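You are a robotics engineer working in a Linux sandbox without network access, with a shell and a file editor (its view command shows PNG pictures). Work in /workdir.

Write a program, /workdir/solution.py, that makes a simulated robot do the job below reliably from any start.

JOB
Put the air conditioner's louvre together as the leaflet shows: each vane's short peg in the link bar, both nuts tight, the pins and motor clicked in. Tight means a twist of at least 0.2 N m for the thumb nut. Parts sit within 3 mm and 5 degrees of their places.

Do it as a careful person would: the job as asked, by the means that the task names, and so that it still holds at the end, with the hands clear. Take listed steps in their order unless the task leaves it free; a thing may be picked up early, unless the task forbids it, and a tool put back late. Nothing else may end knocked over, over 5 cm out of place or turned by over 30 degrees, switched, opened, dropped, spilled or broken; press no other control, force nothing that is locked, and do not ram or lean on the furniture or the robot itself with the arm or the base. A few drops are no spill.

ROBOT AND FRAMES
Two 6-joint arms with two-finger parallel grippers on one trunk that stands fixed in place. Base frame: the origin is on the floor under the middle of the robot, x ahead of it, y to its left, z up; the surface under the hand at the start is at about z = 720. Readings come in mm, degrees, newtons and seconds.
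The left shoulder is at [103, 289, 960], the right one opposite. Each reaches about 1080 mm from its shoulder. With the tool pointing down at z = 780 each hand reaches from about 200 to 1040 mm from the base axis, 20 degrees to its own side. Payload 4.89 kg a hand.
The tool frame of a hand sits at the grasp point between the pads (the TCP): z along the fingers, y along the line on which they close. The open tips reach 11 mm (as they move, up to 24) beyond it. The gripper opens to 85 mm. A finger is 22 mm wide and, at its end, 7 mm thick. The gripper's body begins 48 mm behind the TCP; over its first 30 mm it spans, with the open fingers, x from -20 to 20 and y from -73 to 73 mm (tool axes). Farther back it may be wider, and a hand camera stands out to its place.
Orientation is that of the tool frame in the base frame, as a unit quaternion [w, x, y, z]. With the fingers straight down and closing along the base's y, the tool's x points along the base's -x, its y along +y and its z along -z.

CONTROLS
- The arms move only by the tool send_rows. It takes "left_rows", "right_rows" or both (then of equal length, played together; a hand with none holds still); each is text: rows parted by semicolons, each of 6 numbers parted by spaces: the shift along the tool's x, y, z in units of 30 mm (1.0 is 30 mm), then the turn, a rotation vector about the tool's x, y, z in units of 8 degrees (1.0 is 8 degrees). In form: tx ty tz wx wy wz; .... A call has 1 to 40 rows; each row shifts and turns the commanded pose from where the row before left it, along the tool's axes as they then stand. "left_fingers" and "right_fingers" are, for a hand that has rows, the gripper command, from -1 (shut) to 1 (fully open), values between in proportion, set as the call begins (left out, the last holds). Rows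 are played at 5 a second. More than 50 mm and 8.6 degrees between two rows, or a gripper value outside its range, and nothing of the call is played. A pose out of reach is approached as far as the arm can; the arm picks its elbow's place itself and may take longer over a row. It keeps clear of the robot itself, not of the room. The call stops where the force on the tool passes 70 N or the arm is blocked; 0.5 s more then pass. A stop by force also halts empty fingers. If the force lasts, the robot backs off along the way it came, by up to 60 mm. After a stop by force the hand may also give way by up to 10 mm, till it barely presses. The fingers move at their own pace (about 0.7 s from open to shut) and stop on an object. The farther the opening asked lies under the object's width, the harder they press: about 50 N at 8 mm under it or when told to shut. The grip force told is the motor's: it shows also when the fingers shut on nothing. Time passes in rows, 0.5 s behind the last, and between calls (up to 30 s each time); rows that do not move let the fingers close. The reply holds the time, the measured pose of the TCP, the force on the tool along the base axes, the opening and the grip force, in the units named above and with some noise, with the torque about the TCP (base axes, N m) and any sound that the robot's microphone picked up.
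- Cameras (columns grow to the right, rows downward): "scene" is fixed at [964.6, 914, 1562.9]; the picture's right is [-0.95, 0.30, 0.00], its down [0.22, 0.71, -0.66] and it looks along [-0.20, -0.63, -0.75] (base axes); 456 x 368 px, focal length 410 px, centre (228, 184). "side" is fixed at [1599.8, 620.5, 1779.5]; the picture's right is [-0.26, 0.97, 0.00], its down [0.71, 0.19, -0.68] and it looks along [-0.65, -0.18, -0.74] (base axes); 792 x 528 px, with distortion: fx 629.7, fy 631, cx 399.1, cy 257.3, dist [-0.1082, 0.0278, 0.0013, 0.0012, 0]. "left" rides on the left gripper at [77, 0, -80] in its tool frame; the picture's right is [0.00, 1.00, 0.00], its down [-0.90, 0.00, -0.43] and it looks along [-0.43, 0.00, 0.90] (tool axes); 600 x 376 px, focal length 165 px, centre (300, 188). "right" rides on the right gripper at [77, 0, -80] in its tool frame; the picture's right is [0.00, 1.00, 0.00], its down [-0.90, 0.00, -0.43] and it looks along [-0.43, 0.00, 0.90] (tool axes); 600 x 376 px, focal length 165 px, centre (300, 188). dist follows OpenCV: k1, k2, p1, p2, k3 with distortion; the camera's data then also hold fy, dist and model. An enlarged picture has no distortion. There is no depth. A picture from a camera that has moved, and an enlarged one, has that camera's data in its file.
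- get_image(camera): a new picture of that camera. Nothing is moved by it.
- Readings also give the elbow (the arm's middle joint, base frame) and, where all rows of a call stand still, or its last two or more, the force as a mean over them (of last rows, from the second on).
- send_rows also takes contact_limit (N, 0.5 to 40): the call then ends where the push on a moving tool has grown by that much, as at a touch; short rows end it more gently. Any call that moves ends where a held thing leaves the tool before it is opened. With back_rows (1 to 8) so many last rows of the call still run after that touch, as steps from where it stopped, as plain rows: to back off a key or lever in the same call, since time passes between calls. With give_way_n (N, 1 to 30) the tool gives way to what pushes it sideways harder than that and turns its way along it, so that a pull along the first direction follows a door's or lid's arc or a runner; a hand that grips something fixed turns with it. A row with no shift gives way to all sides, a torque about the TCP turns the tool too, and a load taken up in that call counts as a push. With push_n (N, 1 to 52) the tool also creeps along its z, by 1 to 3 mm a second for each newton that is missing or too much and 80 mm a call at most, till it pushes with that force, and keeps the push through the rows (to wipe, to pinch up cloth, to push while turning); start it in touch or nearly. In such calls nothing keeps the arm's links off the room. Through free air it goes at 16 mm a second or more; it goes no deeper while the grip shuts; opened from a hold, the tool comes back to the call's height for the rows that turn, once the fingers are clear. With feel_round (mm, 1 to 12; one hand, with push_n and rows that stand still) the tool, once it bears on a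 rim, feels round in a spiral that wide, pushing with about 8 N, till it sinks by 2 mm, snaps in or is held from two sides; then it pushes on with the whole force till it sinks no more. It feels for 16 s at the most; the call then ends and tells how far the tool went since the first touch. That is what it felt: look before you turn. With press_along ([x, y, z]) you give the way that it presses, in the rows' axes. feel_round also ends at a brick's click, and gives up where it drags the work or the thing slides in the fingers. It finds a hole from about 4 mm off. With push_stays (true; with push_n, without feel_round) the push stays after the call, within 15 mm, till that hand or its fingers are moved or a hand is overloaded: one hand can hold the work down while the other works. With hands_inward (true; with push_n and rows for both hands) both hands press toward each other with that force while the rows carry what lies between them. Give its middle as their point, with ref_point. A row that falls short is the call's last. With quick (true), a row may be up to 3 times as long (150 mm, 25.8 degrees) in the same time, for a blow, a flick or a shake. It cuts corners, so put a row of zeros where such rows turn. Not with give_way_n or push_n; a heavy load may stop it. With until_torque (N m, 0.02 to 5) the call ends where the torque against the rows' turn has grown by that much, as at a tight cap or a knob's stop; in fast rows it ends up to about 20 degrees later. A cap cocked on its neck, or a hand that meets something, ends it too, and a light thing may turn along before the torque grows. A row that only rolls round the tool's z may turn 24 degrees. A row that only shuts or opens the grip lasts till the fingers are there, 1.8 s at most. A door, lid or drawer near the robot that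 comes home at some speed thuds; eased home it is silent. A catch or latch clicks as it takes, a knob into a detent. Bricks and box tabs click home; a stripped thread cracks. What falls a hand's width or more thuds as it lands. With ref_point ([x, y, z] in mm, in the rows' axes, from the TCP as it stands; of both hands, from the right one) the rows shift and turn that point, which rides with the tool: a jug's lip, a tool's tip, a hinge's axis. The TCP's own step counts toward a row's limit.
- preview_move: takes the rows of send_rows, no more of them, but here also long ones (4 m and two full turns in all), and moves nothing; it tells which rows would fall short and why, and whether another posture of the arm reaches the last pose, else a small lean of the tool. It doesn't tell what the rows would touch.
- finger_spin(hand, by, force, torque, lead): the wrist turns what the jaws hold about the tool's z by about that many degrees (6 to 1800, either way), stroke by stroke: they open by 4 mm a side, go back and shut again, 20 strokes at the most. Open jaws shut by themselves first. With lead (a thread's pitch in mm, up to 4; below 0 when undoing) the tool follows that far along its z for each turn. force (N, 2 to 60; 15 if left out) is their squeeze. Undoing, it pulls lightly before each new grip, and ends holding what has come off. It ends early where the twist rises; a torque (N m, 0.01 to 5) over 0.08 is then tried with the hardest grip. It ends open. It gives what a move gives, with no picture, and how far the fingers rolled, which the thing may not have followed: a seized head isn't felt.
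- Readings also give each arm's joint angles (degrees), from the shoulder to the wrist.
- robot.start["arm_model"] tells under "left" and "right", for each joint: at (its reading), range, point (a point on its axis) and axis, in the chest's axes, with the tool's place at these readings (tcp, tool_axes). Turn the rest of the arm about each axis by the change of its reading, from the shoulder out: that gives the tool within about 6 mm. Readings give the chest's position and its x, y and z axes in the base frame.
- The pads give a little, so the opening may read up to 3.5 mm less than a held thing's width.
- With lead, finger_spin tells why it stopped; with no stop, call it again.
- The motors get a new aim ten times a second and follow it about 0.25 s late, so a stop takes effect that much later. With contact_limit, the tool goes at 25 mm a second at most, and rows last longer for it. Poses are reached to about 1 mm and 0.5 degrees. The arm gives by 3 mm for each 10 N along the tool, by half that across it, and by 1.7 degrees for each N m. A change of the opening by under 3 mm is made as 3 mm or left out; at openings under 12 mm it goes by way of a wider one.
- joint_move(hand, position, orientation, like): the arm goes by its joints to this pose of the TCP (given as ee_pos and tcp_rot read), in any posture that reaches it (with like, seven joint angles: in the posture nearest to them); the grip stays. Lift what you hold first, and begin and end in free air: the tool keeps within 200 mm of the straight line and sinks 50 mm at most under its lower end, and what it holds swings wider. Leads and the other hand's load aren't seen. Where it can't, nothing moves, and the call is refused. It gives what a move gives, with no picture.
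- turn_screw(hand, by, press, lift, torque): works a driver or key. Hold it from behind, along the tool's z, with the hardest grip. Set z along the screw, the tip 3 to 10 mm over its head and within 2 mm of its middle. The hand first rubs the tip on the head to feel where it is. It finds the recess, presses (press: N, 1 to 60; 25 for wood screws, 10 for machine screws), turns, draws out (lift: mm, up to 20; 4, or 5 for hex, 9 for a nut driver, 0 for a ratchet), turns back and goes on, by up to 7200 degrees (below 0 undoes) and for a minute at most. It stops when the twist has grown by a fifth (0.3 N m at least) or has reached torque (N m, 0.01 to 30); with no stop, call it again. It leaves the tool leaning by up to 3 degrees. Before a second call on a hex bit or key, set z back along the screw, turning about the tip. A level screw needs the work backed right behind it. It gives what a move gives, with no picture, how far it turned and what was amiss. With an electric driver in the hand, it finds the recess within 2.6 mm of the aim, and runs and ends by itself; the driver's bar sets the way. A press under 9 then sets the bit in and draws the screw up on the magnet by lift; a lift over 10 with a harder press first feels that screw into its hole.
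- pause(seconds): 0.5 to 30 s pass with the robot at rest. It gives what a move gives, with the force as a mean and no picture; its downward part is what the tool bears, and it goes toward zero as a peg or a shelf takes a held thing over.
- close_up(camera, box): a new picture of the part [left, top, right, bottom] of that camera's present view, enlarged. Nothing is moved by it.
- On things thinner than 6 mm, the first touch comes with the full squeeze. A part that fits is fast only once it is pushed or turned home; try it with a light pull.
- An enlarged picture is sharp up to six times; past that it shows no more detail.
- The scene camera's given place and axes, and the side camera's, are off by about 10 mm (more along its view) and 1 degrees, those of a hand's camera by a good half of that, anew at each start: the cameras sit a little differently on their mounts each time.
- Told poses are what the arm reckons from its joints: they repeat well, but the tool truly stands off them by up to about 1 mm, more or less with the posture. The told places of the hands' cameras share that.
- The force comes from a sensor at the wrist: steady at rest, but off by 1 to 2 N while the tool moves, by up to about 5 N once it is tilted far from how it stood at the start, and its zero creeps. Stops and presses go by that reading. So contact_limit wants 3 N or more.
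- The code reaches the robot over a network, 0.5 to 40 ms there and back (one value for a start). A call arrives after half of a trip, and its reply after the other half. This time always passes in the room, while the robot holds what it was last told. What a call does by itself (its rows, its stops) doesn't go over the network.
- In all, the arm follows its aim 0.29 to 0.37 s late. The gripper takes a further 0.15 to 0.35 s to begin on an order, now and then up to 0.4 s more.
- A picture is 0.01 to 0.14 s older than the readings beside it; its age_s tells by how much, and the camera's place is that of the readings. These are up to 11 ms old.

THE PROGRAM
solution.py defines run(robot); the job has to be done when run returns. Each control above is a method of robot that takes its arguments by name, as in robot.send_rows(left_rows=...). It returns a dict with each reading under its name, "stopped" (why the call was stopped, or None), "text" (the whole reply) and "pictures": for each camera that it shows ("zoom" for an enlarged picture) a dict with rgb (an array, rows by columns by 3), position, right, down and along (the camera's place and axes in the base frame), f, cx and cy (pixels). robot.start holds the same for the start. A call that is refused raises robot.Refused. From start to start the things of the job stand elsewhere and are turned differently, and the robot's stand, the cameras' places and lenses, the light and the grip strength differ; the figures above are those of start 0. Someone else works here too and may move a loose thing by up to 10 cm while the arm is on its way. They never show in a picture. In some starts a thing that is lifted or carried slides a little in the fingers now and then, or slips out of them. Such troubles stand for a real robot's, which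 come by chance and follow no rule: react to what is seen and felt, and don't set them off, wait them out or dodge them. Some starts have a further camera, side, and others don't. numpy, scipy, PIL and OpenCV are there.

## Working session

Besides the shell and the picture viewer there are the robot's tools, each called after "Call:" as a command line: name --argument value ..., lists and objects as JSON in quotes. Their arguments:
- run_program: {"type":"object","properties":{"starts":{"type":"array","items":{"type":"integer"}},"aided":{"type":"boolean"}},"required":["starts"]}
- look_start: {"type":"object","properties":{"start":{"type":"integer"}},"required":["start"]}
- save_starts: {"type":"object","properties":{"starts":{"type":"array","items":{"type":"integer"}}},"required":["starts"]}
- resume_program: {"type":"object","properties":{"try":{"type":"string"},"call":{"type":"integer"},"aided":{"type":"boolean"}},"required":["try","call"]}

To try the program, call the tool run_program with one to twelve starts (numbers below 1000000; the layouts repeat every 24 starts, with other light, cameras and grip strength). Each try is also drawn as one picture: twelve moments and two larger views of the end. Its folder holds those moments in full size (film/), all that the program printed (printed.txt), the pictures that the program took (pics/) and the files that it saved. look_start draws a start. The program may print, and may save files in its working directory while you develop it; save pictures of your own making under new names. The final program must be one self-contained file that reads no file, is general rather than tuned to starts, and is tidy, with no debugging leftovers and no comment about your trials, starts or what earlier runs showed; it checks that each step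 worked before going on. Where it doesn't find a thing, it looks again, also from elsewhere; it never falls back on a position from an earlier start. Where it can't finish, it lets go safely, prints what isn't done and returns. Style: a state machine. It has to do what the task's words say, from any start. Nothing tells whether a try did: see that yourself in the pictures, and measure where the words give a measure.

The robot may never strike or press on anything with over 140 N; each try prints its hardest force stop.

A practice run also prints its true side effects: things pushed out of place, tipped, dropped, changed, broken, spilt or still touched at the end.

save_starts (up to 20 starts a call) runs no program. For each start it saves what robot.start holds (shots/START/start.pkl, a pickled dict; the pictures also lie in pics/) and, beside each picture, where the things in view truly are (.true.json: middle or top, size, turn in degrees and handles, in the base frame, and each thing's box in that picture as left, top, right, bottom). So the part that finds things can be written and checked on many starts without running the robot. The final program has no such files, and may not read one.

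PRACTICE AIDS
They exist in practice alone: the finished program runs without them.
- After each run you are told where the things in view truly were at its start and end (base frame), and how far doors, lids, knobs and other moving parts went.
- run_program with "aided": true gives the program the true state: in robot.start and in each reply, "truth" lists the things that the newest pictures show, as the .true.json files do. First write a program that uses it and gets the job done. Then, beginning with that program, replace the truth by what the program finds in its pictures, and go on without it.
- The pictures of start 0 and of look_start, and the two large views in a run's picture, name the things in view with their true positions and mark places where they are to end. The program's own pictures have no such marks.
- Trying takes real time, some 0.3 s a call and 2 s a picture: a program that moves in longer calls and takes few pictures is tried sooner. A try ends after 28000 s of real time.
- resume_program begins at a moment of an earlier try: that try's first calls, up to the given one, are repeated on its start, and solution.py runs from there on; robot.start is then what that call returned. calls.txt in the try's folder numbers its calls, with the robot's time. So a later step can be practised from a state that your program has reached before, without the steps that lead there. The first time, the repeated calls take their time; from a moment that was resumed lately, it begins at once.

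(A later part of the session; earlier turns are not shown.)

Call:
run_program --starts '[72,73,74,75,76,77,78,79,80,81,82,83]'

```text
start 72: the program ran to its end; ended at 112 s after 70 calls; force stops 0; side effects: none; picture: runs/022_start72/film.png
truly, at the start (base frame, mm): louvre frame middle [768.0, 241.0, 805.0], turned 145.0 degrees; link bar middle [523.0, -21.0, 748.0], turned -45.0 degrees; louvre vane middle [838.0, 436.0, 735.0], turned -64.0 degrees; louvre vane middle [941.0, 417.0, 739.0], turned 13.0 degrees; louvre vane middle [1056.0, 485.0, 733.0], turned -134.0 degrees; louvre vane middle [915.0, 366.0, 730.0], turned -64.0 degrees; louvre vane middle [838.0, 437.0, 731.0], turned 116.0 degrees; louvre vane middle [899.0, 297.0, 736.0], turned 58.0 degrees; louvre vane middle [910.0, 548.0, 734.0], turned -138.0 degrees; top rail middle [569.0, 25.0, 741.0], turned -45.0 degrees; thumb nut middle [414.0, -101.0, 734.0], turned 153.0 degrees; thumb nut middle [599.0, 92.0, 733.0], turned 147.0 degrees; pivot pin middle [431.0, 90.0, 731.0], turned -28.0 degrees; pivot pin middle [473.0, -88.0, 731.0], turned -58.0 degrees; pivot pin middle [533.0, 129.0, 727.0], turned 68.0 degrees; pivot pin middle [457.0, -58.0, 731.0], turned 26.0 degrees
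truly, at the end (base frame, mm): louvre frame middle [768.0, 241.0, 805.0], turned 145.0 degrees; link bar middle [523.0, -21.0, 748.0], turned -45.0 degrees; louvre vane middle [838.0, 436.0, 735.0], turned -64.0 degrees; louvre vane middle [941.0, 417.0, 739.0], turned 13.0 degrees; louvre vane middle [1056.0, 485.0, 733.0], turned -134.0 degrees; louvre vane middle [915.0, 366.0, 730.0], turned -64.0 degrees; louvre vane middle [838.0, 437.0, 731.0], turned 116.0 degrees; louvre vane middle [899.0, 297.0, 736.0], turned 58.0 degrees; louvre vane middle [910.0, 548.0, 734.0], turned -138.0 degrees; top rail middle [569.0, 25.0, 741.0], turned -45.0 degrees; thumb nut middle [414.0, -101.0, 734.0], turned 153.0 degrees; thumb nut middle [599.0, 92.0, 733.0], turned 147.0 degrees; pivot pin middle [431.0, 90.0, 731.0], turned -28.0 degrees; pivot pin middle [473.0, -88.0, 731.0], turned -58.0 degrees; pivot pin middle [533.0, 129.0, 727.0], turned 68.0 degrees; pivot pin middle [457.0, -58.0, 731.0], turned 26.0 degrees

start 73: the program ran to its end; ended at 106 s after 70 calls; force stops 0; side effects: none; picture: runs/022_start73/film.png
truly, at the start (base frame, mm): louvre frame middle [763.0, 237.0, 805.0], turned -43.0 degrees; link bar middle [523.0, -21.0, 748.0], turned -45.0 degrees; louvre vane middle [747.0, 349.0, 746.0], turned -33.0 degrees; louvre vane middle [851.0, 453.0, 732.0], turned -60.0 degrees; louvre vane middle [972.0, 555.0, 733.0], turned 44.0 degrees; louvre vane middle [910.0, 292.0, 734.0], turned -136.0 degrees; louvre vane middle [831.0, 378.0, 734.0], turned 52.0 degrees; louvre vane middle [1096.0, 423.0, 733.0], turned 44.0 degrees; louvre vane middle [839.0, 420.0, 738.0], turned -60.0 degrees; top rail middle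 [569.0, 25.0, 741.0], turned -45.0 degrees; thumb nut middle [593.0, 72.0, 732.0], turned -34.0 degrees; thumb nut middle [450.0, -73.0, 734.0], turned 129.0 degrees; pivot pin middle [354.0, 49.0, 733.0], turned 124.0 degrees; pivot pin middle [387.0, 83.0, 733.0], turned 151.0 degrees; pivot pin middle [422.0, 19.0, 731.0], turned 64.0 degrees; pivot pin middle [417.0, -37.0, 731.0], turned 69.0 degrees
truly, at the end (base frame, mm): louvre frame middle [763.0, 237.0, 805.0], turned -43.0 degrees; link bar middle [523.0, -21.0, 748.0], turned -45.0 degrees; louvre vane middle [747.0, 349.0, 746.0], turned -33.0 degrees; louvre vane middle [851.0, 453.0, 732.0], turned -60.0 degrees; louvre vane middle [972.0, 555.0, 733.0], turned 44.0 degrees; louvre vane middle [910.0, 292.0, 734.0], turned -136.0 degrees; louvre vane middle [831.0, 378.0, 734.0], turned 52.0 degrees; louvre vane middle [1096.0, 423.0, 733.0], turned 44.0 degrees; louvre vane middle [839.0, 420.0, 738.0], turned -60.0 degrees; top rail middle [569.0, 25.0, 741.0], turned -45.0 degrees; thumb nut middle [593.0, 72.0, 732.0], turned -34.0 degrees; thumb nut middle [450.0, -73.0, 734.0], turned 129.0 degrees; pivot pin middle [354.0, 49.0, 733.0], turned 124.0 degrees; pivot pin middle [387.0, 83.0, 733.0], turned 151.0 degrees; pivot pin middle [422.0, 19.0, 731.0], turned 64.0 degrees; pivot pin middle [417.0, -37.0, 731.0], turned 69.0 degrees

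start 74: the program ran to its end; ended at 57 s after 42 calls; force stops 0; side effects: none; picture: runs/022_start74/film.png
truly, at the start (base frame, mm): louvre frame middle [695.0, 154.0, 805.0], turned -66.0 degrees; link bar middle [523.0, -21.0, 748.0], turned -45.0 degrees; louvre vane middle [884.0, 488.0, 730.0], turned -59.0 degrees; louvre vane middle [870.0, 259.0, 732.0], turned 90.0 degrees; louvre vane middle [1036.0, 448.0, 733.0], turned 44.0 degrees; louvre vane middle [814.0, 405.0, 730.0], turned 23.0 degrees; louvre vane middle [937.0, 371.0, 730.0], turned 146.0 degrees; louvre vane middle [778.0, 335.0, 726.0], turned -135.0 degrees; louvre vane middle [949.0, 480.0, 743.0], turned -113.0 degrees; top rail middle [569.0, 25.0, 741.0], turned -45.0 degrees; thumb nut middle [301.0, 6.0, 731.0], turned -65.0 degrees; thumb nut middle [450.0, -167.0, 732.0], turned 20.0 degrees; pivot pin middle [348.0, 47.0, 727.0], turned -130.0 degrees; pivot pin middle [611.0, 54.0, 727.0], turned 60.0 degrees; pivot pin middle [441.0, -6.0, 731.0], turned -112.0 degrees; pivot pin middle [386.0, 102.0, 727.0], turned 51.0 degrees
truly, at the end (base frame, mm): louvre frame middle [695.0, 154.0, 805.0], turned -66.0 degrees; link bar middle [523.0, -21.0, 748.0], turned -45.0 degrees; louvre vane middle [884.0, 488.0, 730.0], turned -59.0 degrees; louvre vane middle [870.0, 259.0, 732.0], turned 90.0 degrees; louvre vane middle [1036.0, 448.0, 733.0], turned 44.0 degrees; louvre vane middle [814.0, 405.0, 730.0], turned 23.0 degrees; louvre vane middle [937.0, 371.0, 730.0], turned 146.0 degrees; louvre vane middle [778.0, 335.0, 726.0], turned -135.0 degrees; louvre vane middle [949.0, 480.0, 743.0], turned -113.0 degrees; top rail middle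 [569.0, 25.0, 741.0], turned -45.0 degrees; thumb nut middle [301.0, 6.0, 731.0], turned -65.0 degrees; thumb nut middle [450.0, -167.0, 732.0], turned 20.0 degrees; pivot pin middle [348.0, 47.0, 727.0], turned -130.0 degrees; pivot pin middle [611.0, 54.0, 727.0], turned 60.0 degrees; pivot pin middle [441.0, -6.0, 731.0], turned -112.0 degrees; pivot pin middle [386.0, 102.0, 727.0], turned 51.0 degrees
[24] survey the frame and its two trays are not all in sight
[42] CRASH Setback('the frame and its two trays are not all in sight') take_stock:1406 < survey:1394 < survey:2280 < run:2331

start 75: the program ran to its end; ended at 102 s after 68 calls; force stops 0; side effects: none; picture: runs/022_start75/film.png
truly, at the start (base frame, mm): louvre frame middle [771.0, 103.0, 805.0], turned 122.0 degrees; link bar middle [594.0, -92.0, 748.0], turned -45.0 degrees; louvre vane middle [955.0, 234.0, 738.0], turned -23.0 degrees; louvre vane middle [929.0, 377.0, 738.0], turned 13.0 degrees; louvre vane middle [1065.0, 429.0, 734.0], turned 39.0 degrees; louvre vane middle [1033.0, 480.0, 733.0], turned -134.0 degrees; louvre vane middle [848.0, 290.0, 733.0], turned 46.0 degrees; louvre vane middle [968.0, 243.0, 733.0], turned -134.0 degrees; louvre vane middle [959.0, 388.0, 730.0], turned -60.0 degrees; top rail middle [640.0, -46.0, 741.0], turned -45.0 degrees; thumb nut middle [443.0, -50.0, 734.0], turned -176.0 degrees; thumb nut middle [557.0, -107.0, 734.0], turned 40.0 degrees; pivot pin middle [488.0, -70.0, 731.0], turned 22.0 degrees; pivot pin middle [519.0, -164.0, 731.0], turned 13.0 degrees; pivot pin middle [615.0, -191.0, 741.0], turned -45.0 degrees; pivot pin middle [559.0, -210.0, 731.0], turned -45.0 degrees
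truly, at the end (base frame, mm): louvre frame middle [771.0, 103.0, 805.0], turned 122.0 degrees; link bar middle [594.0, -92.0, 748.0], turned -45.0 degrees; louvre vane middle [955.0, 234.0, 738.0], turned -23.0 degrees; louvre vane middle [929.0, 377.0, 738.0], turned 13.0 degrees; louvre vane middle [1065.0, 429.0, 734.0], turned 39.0 degrees; louvre vane middle [1033.0, 480.0, 733.0], turned -134.0 degrees; louvre vane middle [848.0, 290.0, 733.0], turned 46.0 degrees; louvre vane middle [968.0, 243.0, 733.0], turned -134.0 degrees; louvre vane middle [959.0, 388.0, 730.0], turned -60.0 degrees; top rail middle [640.0, -46.0, 741.0], turned -45.0 degrees; thumb nut middle [443.0, -50.0, 734.0], turned -176.0 degrees; thumb nut middle [557.0, -107.0, 734.0], turned 40.0 degrees; pivot pin middle [488.0, -70.0, 731.0], turned 22.0 degrees; pivot pin middle [519.0, -164.0, 731.0], turned 13.0 degrees; pivot pin middle [615.0, -191.0, 741.0], turned -45.0 degrees; pivot pin middle [559.0, -210.0, 731.0], turned -45.0 degrees

start 76: the program ran to its end; ended at 110 s after 70 calls; force stops 0; side effects: none; picture: runs/022_start76/film.png
truly, at the start (base frame, mm): louvre frame middle [750.0, 214.0, 805.0], turned -9.0 degrees; link bar middle [506.0, -12.0, 748.0], turned 128.0 degrees; louvre vane middle [863.0, 404.0, 741.0], turned -36.0 degrees; louvre vane middle [979.0, 574.0, 733.0], turned -135.0 degrees; louvre vane middle [982.0, 388.0, 739.0], turned 126.0 degrees; louvre vane middle [884.0, 345.0, 730.0], turned 38.0 degrees; louvre vane middle [1015.0, 309.0, 734.0], turned 168.0 degrees; louvre vane middle [831.0, 438.0, 730.0], turned -95.0 degrees; louvre vane middle [939.0, 517.0, 732.0], turned 94.0 degrees; top rail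 middle [569.0, 25.0, 741.0], turned -45.0 degrees; thumb nut middle [481.0, -160.0, 734.0], turned 42.0 degrees; thumb nut middle [412.0, -92.0, 734.0], turned -32.0 degrees; pivot pin middle [371.0, -89.0, 727.0], turned -114.0 degrees; pivot pin middle [515.0, -128.0, 731.0], turned 66.0 degrees; pivot pin middle [385.0, -7.0, 731.0], turned 75.0 degrees; pivot pin middle [630.0, 41.0, 727.0], turned 119.0 degrees
truly, at the end (base frame, mm): louvre frame middle [750.0, 214.0, 805.0], turned -9.0 degrees; link bar middle [506.0, -12.0, 748.0], turned 128.0 degrees; louvre vane middle [863.0, 404.0, 741.0], turned -36.0 degrees; louvre vane middle [979.0, 574.0, 733.0], turned -135.0 degrees; louvre vane middle [982.0, 388.0, 739.0], turned 126.0 degrees; louvre vane middle [884.0, 345.0, 730.0], turned 38.0 degrees; louvre vane middle [1015.0, 309.0, 734.0], turned 168.0 degrees; louvre vane middle [831.0, 438.0, 730.0], turned -95.0 degrees; louvre vane middle [939.0, 517.0, 732.0], turned 94.0 degrees; top rail middle [569.0, 25.0, 741.0], turned -45.0 degrees; thumb nut middle [481.0, -160.0, 734.0], turned 42.0 degrees; thumb nut middle [412.0, -92.0, 734.0], turned -32.0 degrees; pivot pin middle [371.0, -89.0, 727.0], turned -114.0 degrees; pivot pin middle [515.0, -128.0, 731.0], turned 66.0 degrees; pivot pin middle [385.0, -7.0, 731.0], turned 75.0 degrees; pivot pin middle [630.0, 41.0, 727.0], turned 119.0 degrees

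start 77: the program ran to its end; ended at 93 s after 66 calls; force stops 0; side effects: none; picture: runs/022_start77/film.png
truly, at the start (base frame, mm): louvre frame middle [620.0, 2.0, 805.0], turned 91.0 degrees; link bar middle [635.0, -295.0, 748.0], turned 0.0 degrees; louvre vane middle [679.0, 265.0, 740.0], turned 120.0 degrees; louvre vane middle [623.0, 337.0, 732.0], turned -109.0 degrees; louvre vane middle [561.0, 269.0, 740.0], turned 158.0 degrees; louvre vane middle [651.0, 219.0, 733.0], turned -92.0 degrees; louvre vane middle [536.0, 255.0, 732.0], turned -44.0 degrees; louvre vane middle [585.0, 434.0, 734.0], turned 88.0 degrees; louvre vane middle [681.0, 438.0, 734.0], turned 88.0 degrees; top rail middle [635.0, -230.0, 741.0], turned 0.0 degrees; thumb nut middle [579.0, -404.0, 734.0], turned -141.0 degrees; thumb nut middle [456.0, -345.0, 730.0], turned 55.0 degrees; pivot pin middle [574.0, -184.0, 731.0], turned 69.0 degrees; pivot pin middle [489.0, -451.0, 727.0], turned -60.0 degrees; pivot pin middle [717.0, -370.0, 731.0], turned 58.0 degrees; pivot pin middle [709.0, -450.0, 727.0], turned -10.0 degrees
truly, at the end (base frame, mm): louvre frame middle [620.0, 2.0, 805.0], turned 91.0 degrees; link bar middle [635.0, -295.0, 748.0], turned 0.0 degrees; louvre vane middle [679.0, 265.0, 740.0], turned 120.0 degrees; louvre vane middle [623.0, 337.0, 732.0], turned -109.0 degrees; louvre vane middle [561.0, 269.0, 740.0], turned 158.0 degrees; louvre vane middle [651.0, 219.0, 733.0], turned -92.0 degrees; louvre vane middle [536.0, 255.0, 732.0], turned -44.0 degrees; louvre vane middle [585.0, 434.0, 734.0], turned 88.0 degrees; louvre vane middle [681.0, 438.0, 734.0], turned 88.0 degrees; top rail middle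 [635.0, -230.0, 741.0], turned 0.0 degrees; thumb nut middle [579.0, -404.0, 734.0], turned -141.0 degrees; thumb nut middle [456.0, -345.0, 730.0], turned 55.0 degrees; pivot pin middle [574.0, -184.0, 731.0], turned 69.0 degrees; pivot pin middle [489.0, -451.0, 727.0], turned -60.0 degrees; pivot pin middle [717.0, -370.0, 731.0], turned 58.0 degrees; pivot pin middle [709.0, -450.0, 727.0], turned -10.0 degrees

start 78: the program ran to its end; ended at 105 s after 70 calls; force stops 0; side effects: none; picture: runs/022_start78/film.png
truly, at the start (base frame, mm): louvre frame middle [726.0, 146.0, 805.0], turned 106.0 degrees; link bar middle [523.0, -21.0, 748.0], turned -45.0 degrees; louvre vane middle [885.0, 371.0, 733.0], turned 156.0 degrees; louvre vane middle [962.0, 304.0, 737.0], turned -31.0 degrees; louvre vane middle [800.0, 482.0, 734.0], turned 131.0 degrees; louvre vane middle [1018.0, 363.0, 738.0], turned 170.0 degrees; louvre vane middle [902.0, 536.0, 732.0], turned 158.0 degrees; louvre vane middle [964.0, 569.0, 734.0], turned 41.0 degrees; louvre vane middle [1070.0, 471.0, 731.0], turned -139.0 degrees; top rail middle [569.0, 25.0, 741.0], turned -45.0 degrees; thumb nut middle [438.0, 1.0, 734.0], turned -37.0 degrees; thumb nut middle [295.0, -15.0, 731.0], turned 168.0 degrees; pivot pin middle [528.0, -107.0, 731.0], turned 110.0 degrees; pivot pin middle [437.0, -112.0, 731.0], turned -14.0 degrees; pivot pin middle [363.0, 63.0, 727.0], turned 161.0 degrees; pivot pin middle [401.0, -14.0, 731.0], turned 3.0 degrees
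truly, at the end (base frame, mm): louvre frame middle [726.0, 146.0, 805.0], turned 106.0 degrees; link bar middle [523.0, -21.0, 748.0], turned -45.0 degrees; louvre vane middle [885.0, 371.0, 733.0], turned 156.0 degrees; louvre vane middle [962.0, 304.0, 737.0], turned -31.0 degrees; louvre vane middle [800.0, 482.0, 734.0], turned 131.0 degrees; louvre vane middle [1018.0, 363.0, 738.0], turned 170.0 degrees; louvre vane middle [902.0, 536.0, 732.0], turned 158.0 degrees; louvre vane middle [964.0, 569.0, 734.0], turned 41.0 degrees; louvre vane middle [1070.0, 471.0, 731.0], turned -139.0 degrees; top rail middle [569.0, 25.0, 741.0], turned -45.0 degrees; thumb nut middle [438.0, 1.0, 734.0], turned -37.0 degrees; thumb nut middle [295.0, -15.0, 731.0], turned 168.0 degrees; pivot pin middle [528.0, -107.0, 731.0], turned 110.0 degrees; pivot pin middle [437.0, -112.0, 731.0], turned -14.0 degrees; pivot pin middle [363.0, 63.0, 727.0], turned 161.0 degrees; pivot pin middle [401.0, -14.0, 731.0], turned 3.0 degrees

start 79: the program ran to its end; ended at 105 s after 68 calls; force stops 0; side effects: none; picture: runs/022_start79/film.png
truly, at the start (base frame, mm): louvre frame middle [783.0, 204.0, 805.0], turned 109.0 degrees; link bar middle [525.0, -15.0, 748.0], turned -46.0 degrees; louvre vane middle [1011.0, 542.0, 733.0], turned -135.0 degrees; louvre vane middle [991.0, 387.0, 734.0], turned 19.0 degrees; louvre vane middle [857.0, 422.0, 738.0], turned 32.0 degrees; louvre vane middle [808.0, 432.0, 733.0], turned -135.0 degrees; louvre vane middle [875.0, 361.0, 730.0], turned -148.0 degrees; louvre vane middle [940.0, 572.0, 733.0], turned 45.0 degrees; louvre vane middle [1082.0, 444.0, 733.0], turned 45.0 degrees; top rail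 middle [572.0, 30.0, 741.0], turned -46.0 degrees; thumb nut middle [331.0, -5.0, 734.0], turned -93.0 degrees; thumb nut middle [359.0, -75.0, 730.0], turned -128.0 degrees; pivot pin middle [378.0, -25.0, 731.0], turned 77.0 degrees; pivot pin middle [553.0, -87.0, 731.0], turned 69.0 degrees; pivot pin middle [414.0, -46.0, 731.0], turned -89.0 degrees; pivot pin middle [417.0, 116.0, 733.0], turned 122.0 degrees
truly, at the end (base frame, mm): louvre frame middle [783.0, 204.0, 805.0], turned 109.0 degrees; link bar middle [525.0, -15.0, 748.0], turned -46.0 degrees; louvre vane middle [1011.0, 542.0, 733.0], turned -135.0 degrees; louvre vane middle [991.0, 387.0, 734.0], turned 19.0 degrees; louvre vane middle [857.0, 422.0, 738.0], turned 32.0 degrees; louvre vane middle [808.0, 432.0, 733.0], turned -135.0 degrees; louvre vane middle [875.0, 361.0, 730.0], turned -148.0 degrees; louvre vane middle [940.0, 572.0, 733.0], turned 45.0 degrees; louvre vane middle [1082.0, 444.0, 733.0], turned 45.0 degrees; top rail middle [572.0, 30.0, 741.0], turned -46.0 degrees; thumb nut middle [331.0, -5.0, 734.0], turned -93.0 degrees; thumb nut middle [359.0, -75.0, 730.0], turned -128.0 degrees; pivot pin middle [378.0, -25.0, 731.0], turned 77.0 degrees; pivot pin middle [553.0, -87.0, 731.0], turned 69.0 degrees; pivot pin middle [414.0, -46.0, 731.0], turned -89.0 degrees; pivot pin middle [417.0, 116.0, 733.0], turned 122.0 degrees

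start 80: the program ran to its end; ended at 101 s after 68 calls; force stops 0; side effects: none; picture: runs/022_start80/film.png
truly, at the start (base frame, mm): louvre frame middle [837.0, 143.0, 805.0], turned 161.0 degrees; link bar middle [594.0, -92.0, 748.0], turned -45.0 degrees; louvre vane middle [988.0, 300.0, 742.0], turned -39.0 degrees; louvre vane middle [878.0, 380.0, 733.0], turned 142.0 degrees; louvre vane middle [984.0, 452.0, 732.0], turned 139.0 degrees; louvre vane middle [1034.0, 321.0, 730.0], turned 162.0 degrees; louvre vane middle [980.0, 445.0, 736.0], turned 139.0 degrees; louvre vane middle [934.0, 304.0, 732.0], turned -128.0 degrees; louvre vane middle [1095.0, 241.0, 730.0], turned 163.0 degrees; top rail middle [640.0, -46.0, 741.0], turned -45.0 degrees; thumb nut middle [636.0, 31.0, 732.0], turned 140.0 degrees; thumb nut middle [400.0, -87.0, 734.0], turned -33.0 degrees; pivot pin middle [590.0, -149.0, 731.0], turned -150.0 degrees; pivot pin middle [724.0, -59.0, 727.0], turned 143.0 degrees; pivot pin middle [414.0, -9.0, 727.0], turned -89.0 degrees; pivot pin middle [504.0, 30.0, 731.0], turned -83.0 degrees
truly, at the end (base frame, mm): louvre frame middle [837.0, 143.0, 805.0], turned 161.0 degrees; link bar middle [594.0, -92.0, 748.0], turned -45.0 degrees; louvre vane middle [988.0, 300.0, 742.0], turned -39.0 degrees; louvre vane middle [878.0, 380.0, 733.0], turned 142.0 degrees; louvre vane middle [984.0, 452.0, 732.0], turned 139.0 degrees; louvre vane middle [1034.0, 321.0, 730.0], turned 162.0 degrees; louvre vane middle [980.0, 445.0, 736.0], turned 139.0 degrees; louvre vane middle [934.0, 304.0, 732.0], turned -128.0 degrees; louvre vane middle [1095.0, 241.0, 730.0], turned 163.0 degrees; top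 rail middle [640.0, -46.0, 741.0], turned -45.0 degrees; thumb nut middle [636.0, 31.0, 732.0], turned 140.0 degrees; thumb nut middle [400.0, -87.0, 734.0], turned -33.0 degrees; pivot pin middle [590.0, -149.0, 731.0], turned -150.0 degrees; pivot pin middle [724.0, -59.0, 727.0], turned 143.0 degrees; pivot pin middle [414.0, -9.0, 727.0], turned -89.0 degrees; pivot pin middle [504.0, 30.0, 731.0], turned -83.0 degrees

start 81: the program ran to its end; ended at 105 s after 68 calls; force stops 0; side effects: none; picture: runs/022_start81/film.png
truly, at the start (base frame, mm): louvre frame middle [738.0, 246.0, 805.0], turned -76.0 degrees; link bar middle [502.0, 72.0, 748.0], turned -44.0 degrees; louvre vane middle [807.0, 385.0, 730.0], turned 153.0 degrees; louvre vane middle [871.0, 513.0, 737.0], turned -173.0 degrees; louvre vane middle [987.0, 600.0, 733.0], turned 42.0 degrees; louvre vane middle [857.0, 516.0, 730.0], turned 105.0 degrees; louvre vane middle [887.0, 373.0, 734.0], turned 41.0 degrees; louvre vane middle [938.0, 429.0, 737.0], turned 132.0 degrees; louvre vane middle [998.0, 379.0, 730.0], turned 155.0 degrees; top rail middle [569.0, 95.0, 741.0], turned -45.0 degrees; thumb nut middle [410.0, 186.0, 731.0], turned -176.0 degrees; thumb nut middle [460.0, 7.0, 734.0], turned -7.0 degrees; pivot pin middle [322.0, 103.0, 727.0], turned -125.0 degrees; pivot pin middle [533.0, -11.0, 731.0], turned 148.0 degrees; pivot pin middle [354.0, -16.0, 727.0], turned -122.0 degrees; pivot pin middle [487.0, 255.0, 727.0], turned 79.0 degrees
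truly, at the end (base frame, mm): louvre frame middle [738.0, 246.0, 805.0], turned -76.0 degrees; link bar middle [502.0, 72.0, 748.0], turned -44.0 degrees; louvre vane middle [807.0, 385.0, 730.0], turned 153.0 degrees; louvre vane middle [871.0, 513.0, 737.0], turned -173.0 degrees; louvre vane middle [987.0, 600.0, 733.0], turned 42.0 degrees; louvre vane middle [857.0, 516.0, 730.0], turned 105.0 degrees; louvre vane middle [887.0, 373.0, 734.0], turned 41.0 degrees; louvre vane middle [938.0, 429.0, 737.0], turned 132.0 degrees; louvre vane middle [998.0, 379.0, 730.0], turned 155.0 degrees; top rail middle [569.0, 95.0, 741.0], turned -45.0 degrees; thumb nut middle [410.0, 186.0, 731.0], turned -176.0 degrees; thumb nut middle [460.0, 7.0, 734.0], turned -7.0 degrees; pivot pin middle [322.0, 103.0, 727.0], turned -125.0 degrees; pivot pin middle [533.0, -11.0, 731.0], turned 148.0 degrees; pivot pin middle [354.0, -16.0, 727.0], turned -122.0 degrees; pivot pin middle [487.0, 255.0, 727.0], turned 79.0 degrees

start 82: the program ran to its end; ended at 113 s after 70 calls; force stops 0; side effects: none; picture: runs/022_start82/film.png
truly, at the start (base frame, mm): louvre frame middle [786.0, 202.0, 805.0], turned 141.0 degrees; link bar middle [523.0, -21.0, 748.0], turned -45.0 degrees; louvre vane middle [940.0, 495.0, 730.0], turned 130.0 degrees; louvre vane middle [1033.0, 277.0, 734.0], turned -53.0 degrees; louvre vane middle [891.0, 376.0, 733.0], turned -72.0 degrees; louvre vane middle [858.0, 467.0, 730.0], turned 147.0 degrees; louvre vane middle [763.0, 435.0, 734.0], turned -142.0 degrees; louvre vane middle [816.0, 365.0, 734.0], turned 31.0 degrees; louvre vane middle [966.0, 563.0, 734.0], turned 39.0 degrees; top rail middle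 [569.0, 25.0, 741.0], turned -45.0 degrees; thumb nut middle [379.0, 27.0, 734.0], turned 77.0 degrees; thumb nut middle [350.0, -67.0, 732.0], turned -128.0 degrees; pivot pin middle [468.0, 185.0, 727.0], turned 144.0 degrees; pivot pin middle [421.0, -144.0, 727.0], turned -168.0 degrees; pivot pin middle [514.0, -115.0, 731.0], turned 168.0 degrees; pivot pin middle [431.0, -21.0, 731.0], turned 1.0 degrees
truly, at the end (base frame, mm): louvre frame middle [786.0, 202.0, 805.0], turned 141.0 degrees; link bar middle [523.0, -21.0, 748.0], turned -45.0 degrees; louvre vane middle [940.0, 495.0, 730.0], turned 130.0 degrees; louvre vane middle [1033.0, 277.0, 734.0], turned -53.0 degrees; louvre vane middle [891.0, 376.0, 733.0], turned -72.0 degrees; louvre vane middle [858.0, 467.0, 730.0], turned 147.0 degrees; louvre vane middle [763.0, 435.0, 734.0], turned -142.0 degrees; louvre vane middle [816.0, 365.0, 734.0], turned 31.0 degrees; louvre vane middle [966.0, 563.0, 734.0], turned 39.0 degrees; top rail middle [569.0, 25.0, 741.0], turned -45.0 degrees; thumb nut middle [379.0, 27.0, 734.0], turned 77.0 degrees; thumb nut middle [350.0, -67.0, 732.0], turned -128.0 degrees; pivot pin middle [468.0, 185.0, 727.0], turned 144.0 degrees; pivot pin middle [421.0, -144.0, 727.0], turned -168.0 degrees; pivot pin middle [514.0, -115.0, 731.0], turned 168.0 degrees; pivot pin middle [431.0, -21.0, 731.0], turned 1.0 degrees

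start 83: the program ran to its end; ended at 114 s after 70 calls; force stops 0; side effects: none; picture: runs/022_start83/film.png
truly, at the start (base frame, mm): louvre frame middle [717.0, 212.0, 805.0], turned -80.0 degrees; link bar middle [523.0, -21.0, 748.0], turned -45.0 degrees; louvre vane middle [827.0, 324.0, 733.0], turned 20.0 degrees; louvre vane middle [945.0, 428.0, 737.0], turned -175.0 degrees; louvre vane middle [987.0, 509.0, 732.0], turned 67.0 degrees; louvre vane middle [909.0, 288.0, 738.0], turned -175.0 degrees; louvre vane middle [870.0, 301.0, 733.0], turned 45.0 degrees; louvre vane middle [863.0, 488.0, 733.0], turned 60.0 degrees; louvre vane middle [788.0, 469.0, 734.0], turned -45.0 degrees; top rail middle [569.0, 25.0, 741.0], turned -45.0 degrees; thumb nut middle [352.0, 57.0, 731.0], turned 64.0 degrees; thumb nut middle [513.0, 152.0, 732.0], turned -135.0 degrees; pivot pin middle [349.0, -36.0, 733.0], turned 35.0 degrees; pivot pin middle [554.0, -100.0, 731.0], turned 20.0 degrees; pivot pin middle [446.0, 3.0, 731.0], turned 75.0 degrees; pivot pin middle [415.0, -92.0, 731.0], turned 45.0 degrees
truly, at the end (base frame, mm): louvre frame middle [717.0, 212.0, 805.0], turned -80.0 degrees; link bar middle [523.0, -21.0, 748.0], turned -45.0 degrees; louvre vane middle [827.0, 324.0, 733.0], turned 20.0 degrees; louvre vane middle [945.0, 428.0, 737.0], turned -175.0 degrees; louvre vane middle [987.0, 509.0, 732.0], turned 67.0 degrees; louvre vane middle [909.0, 288.0, 738.0], turned -175.0 degrees; louvre vane middle [870.0, 301.0, 733.0], turned 45.0 degrees; louvre vane middle [863.0, 488.0, 733.0], turned 60.0 degrees; louvre vane middle [788.0, 469.0, 734.0], turned -45.0 degrees; top rail middle [569.0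, 25.0, 741.0], turned -45.0 degrees; thumb nut middle [352.0, 57.0, 731.0], turned 64.0 degrees; thumb nut middle [513.0, 152.0, 732.0], turned -135.0 degrees; pivot pin middle [349.0, -36.0, 733.0], turned 35.0 degrees; pivot pin middle [554.0, -100.0, 731.0], turned 20.0 degrees; pivot pin middle [446.0, 3.0, 731.0], turned 75.0 degrees; pivot pin middle [415.0, -92.0, 731.0], turned 45.0 degrees
```

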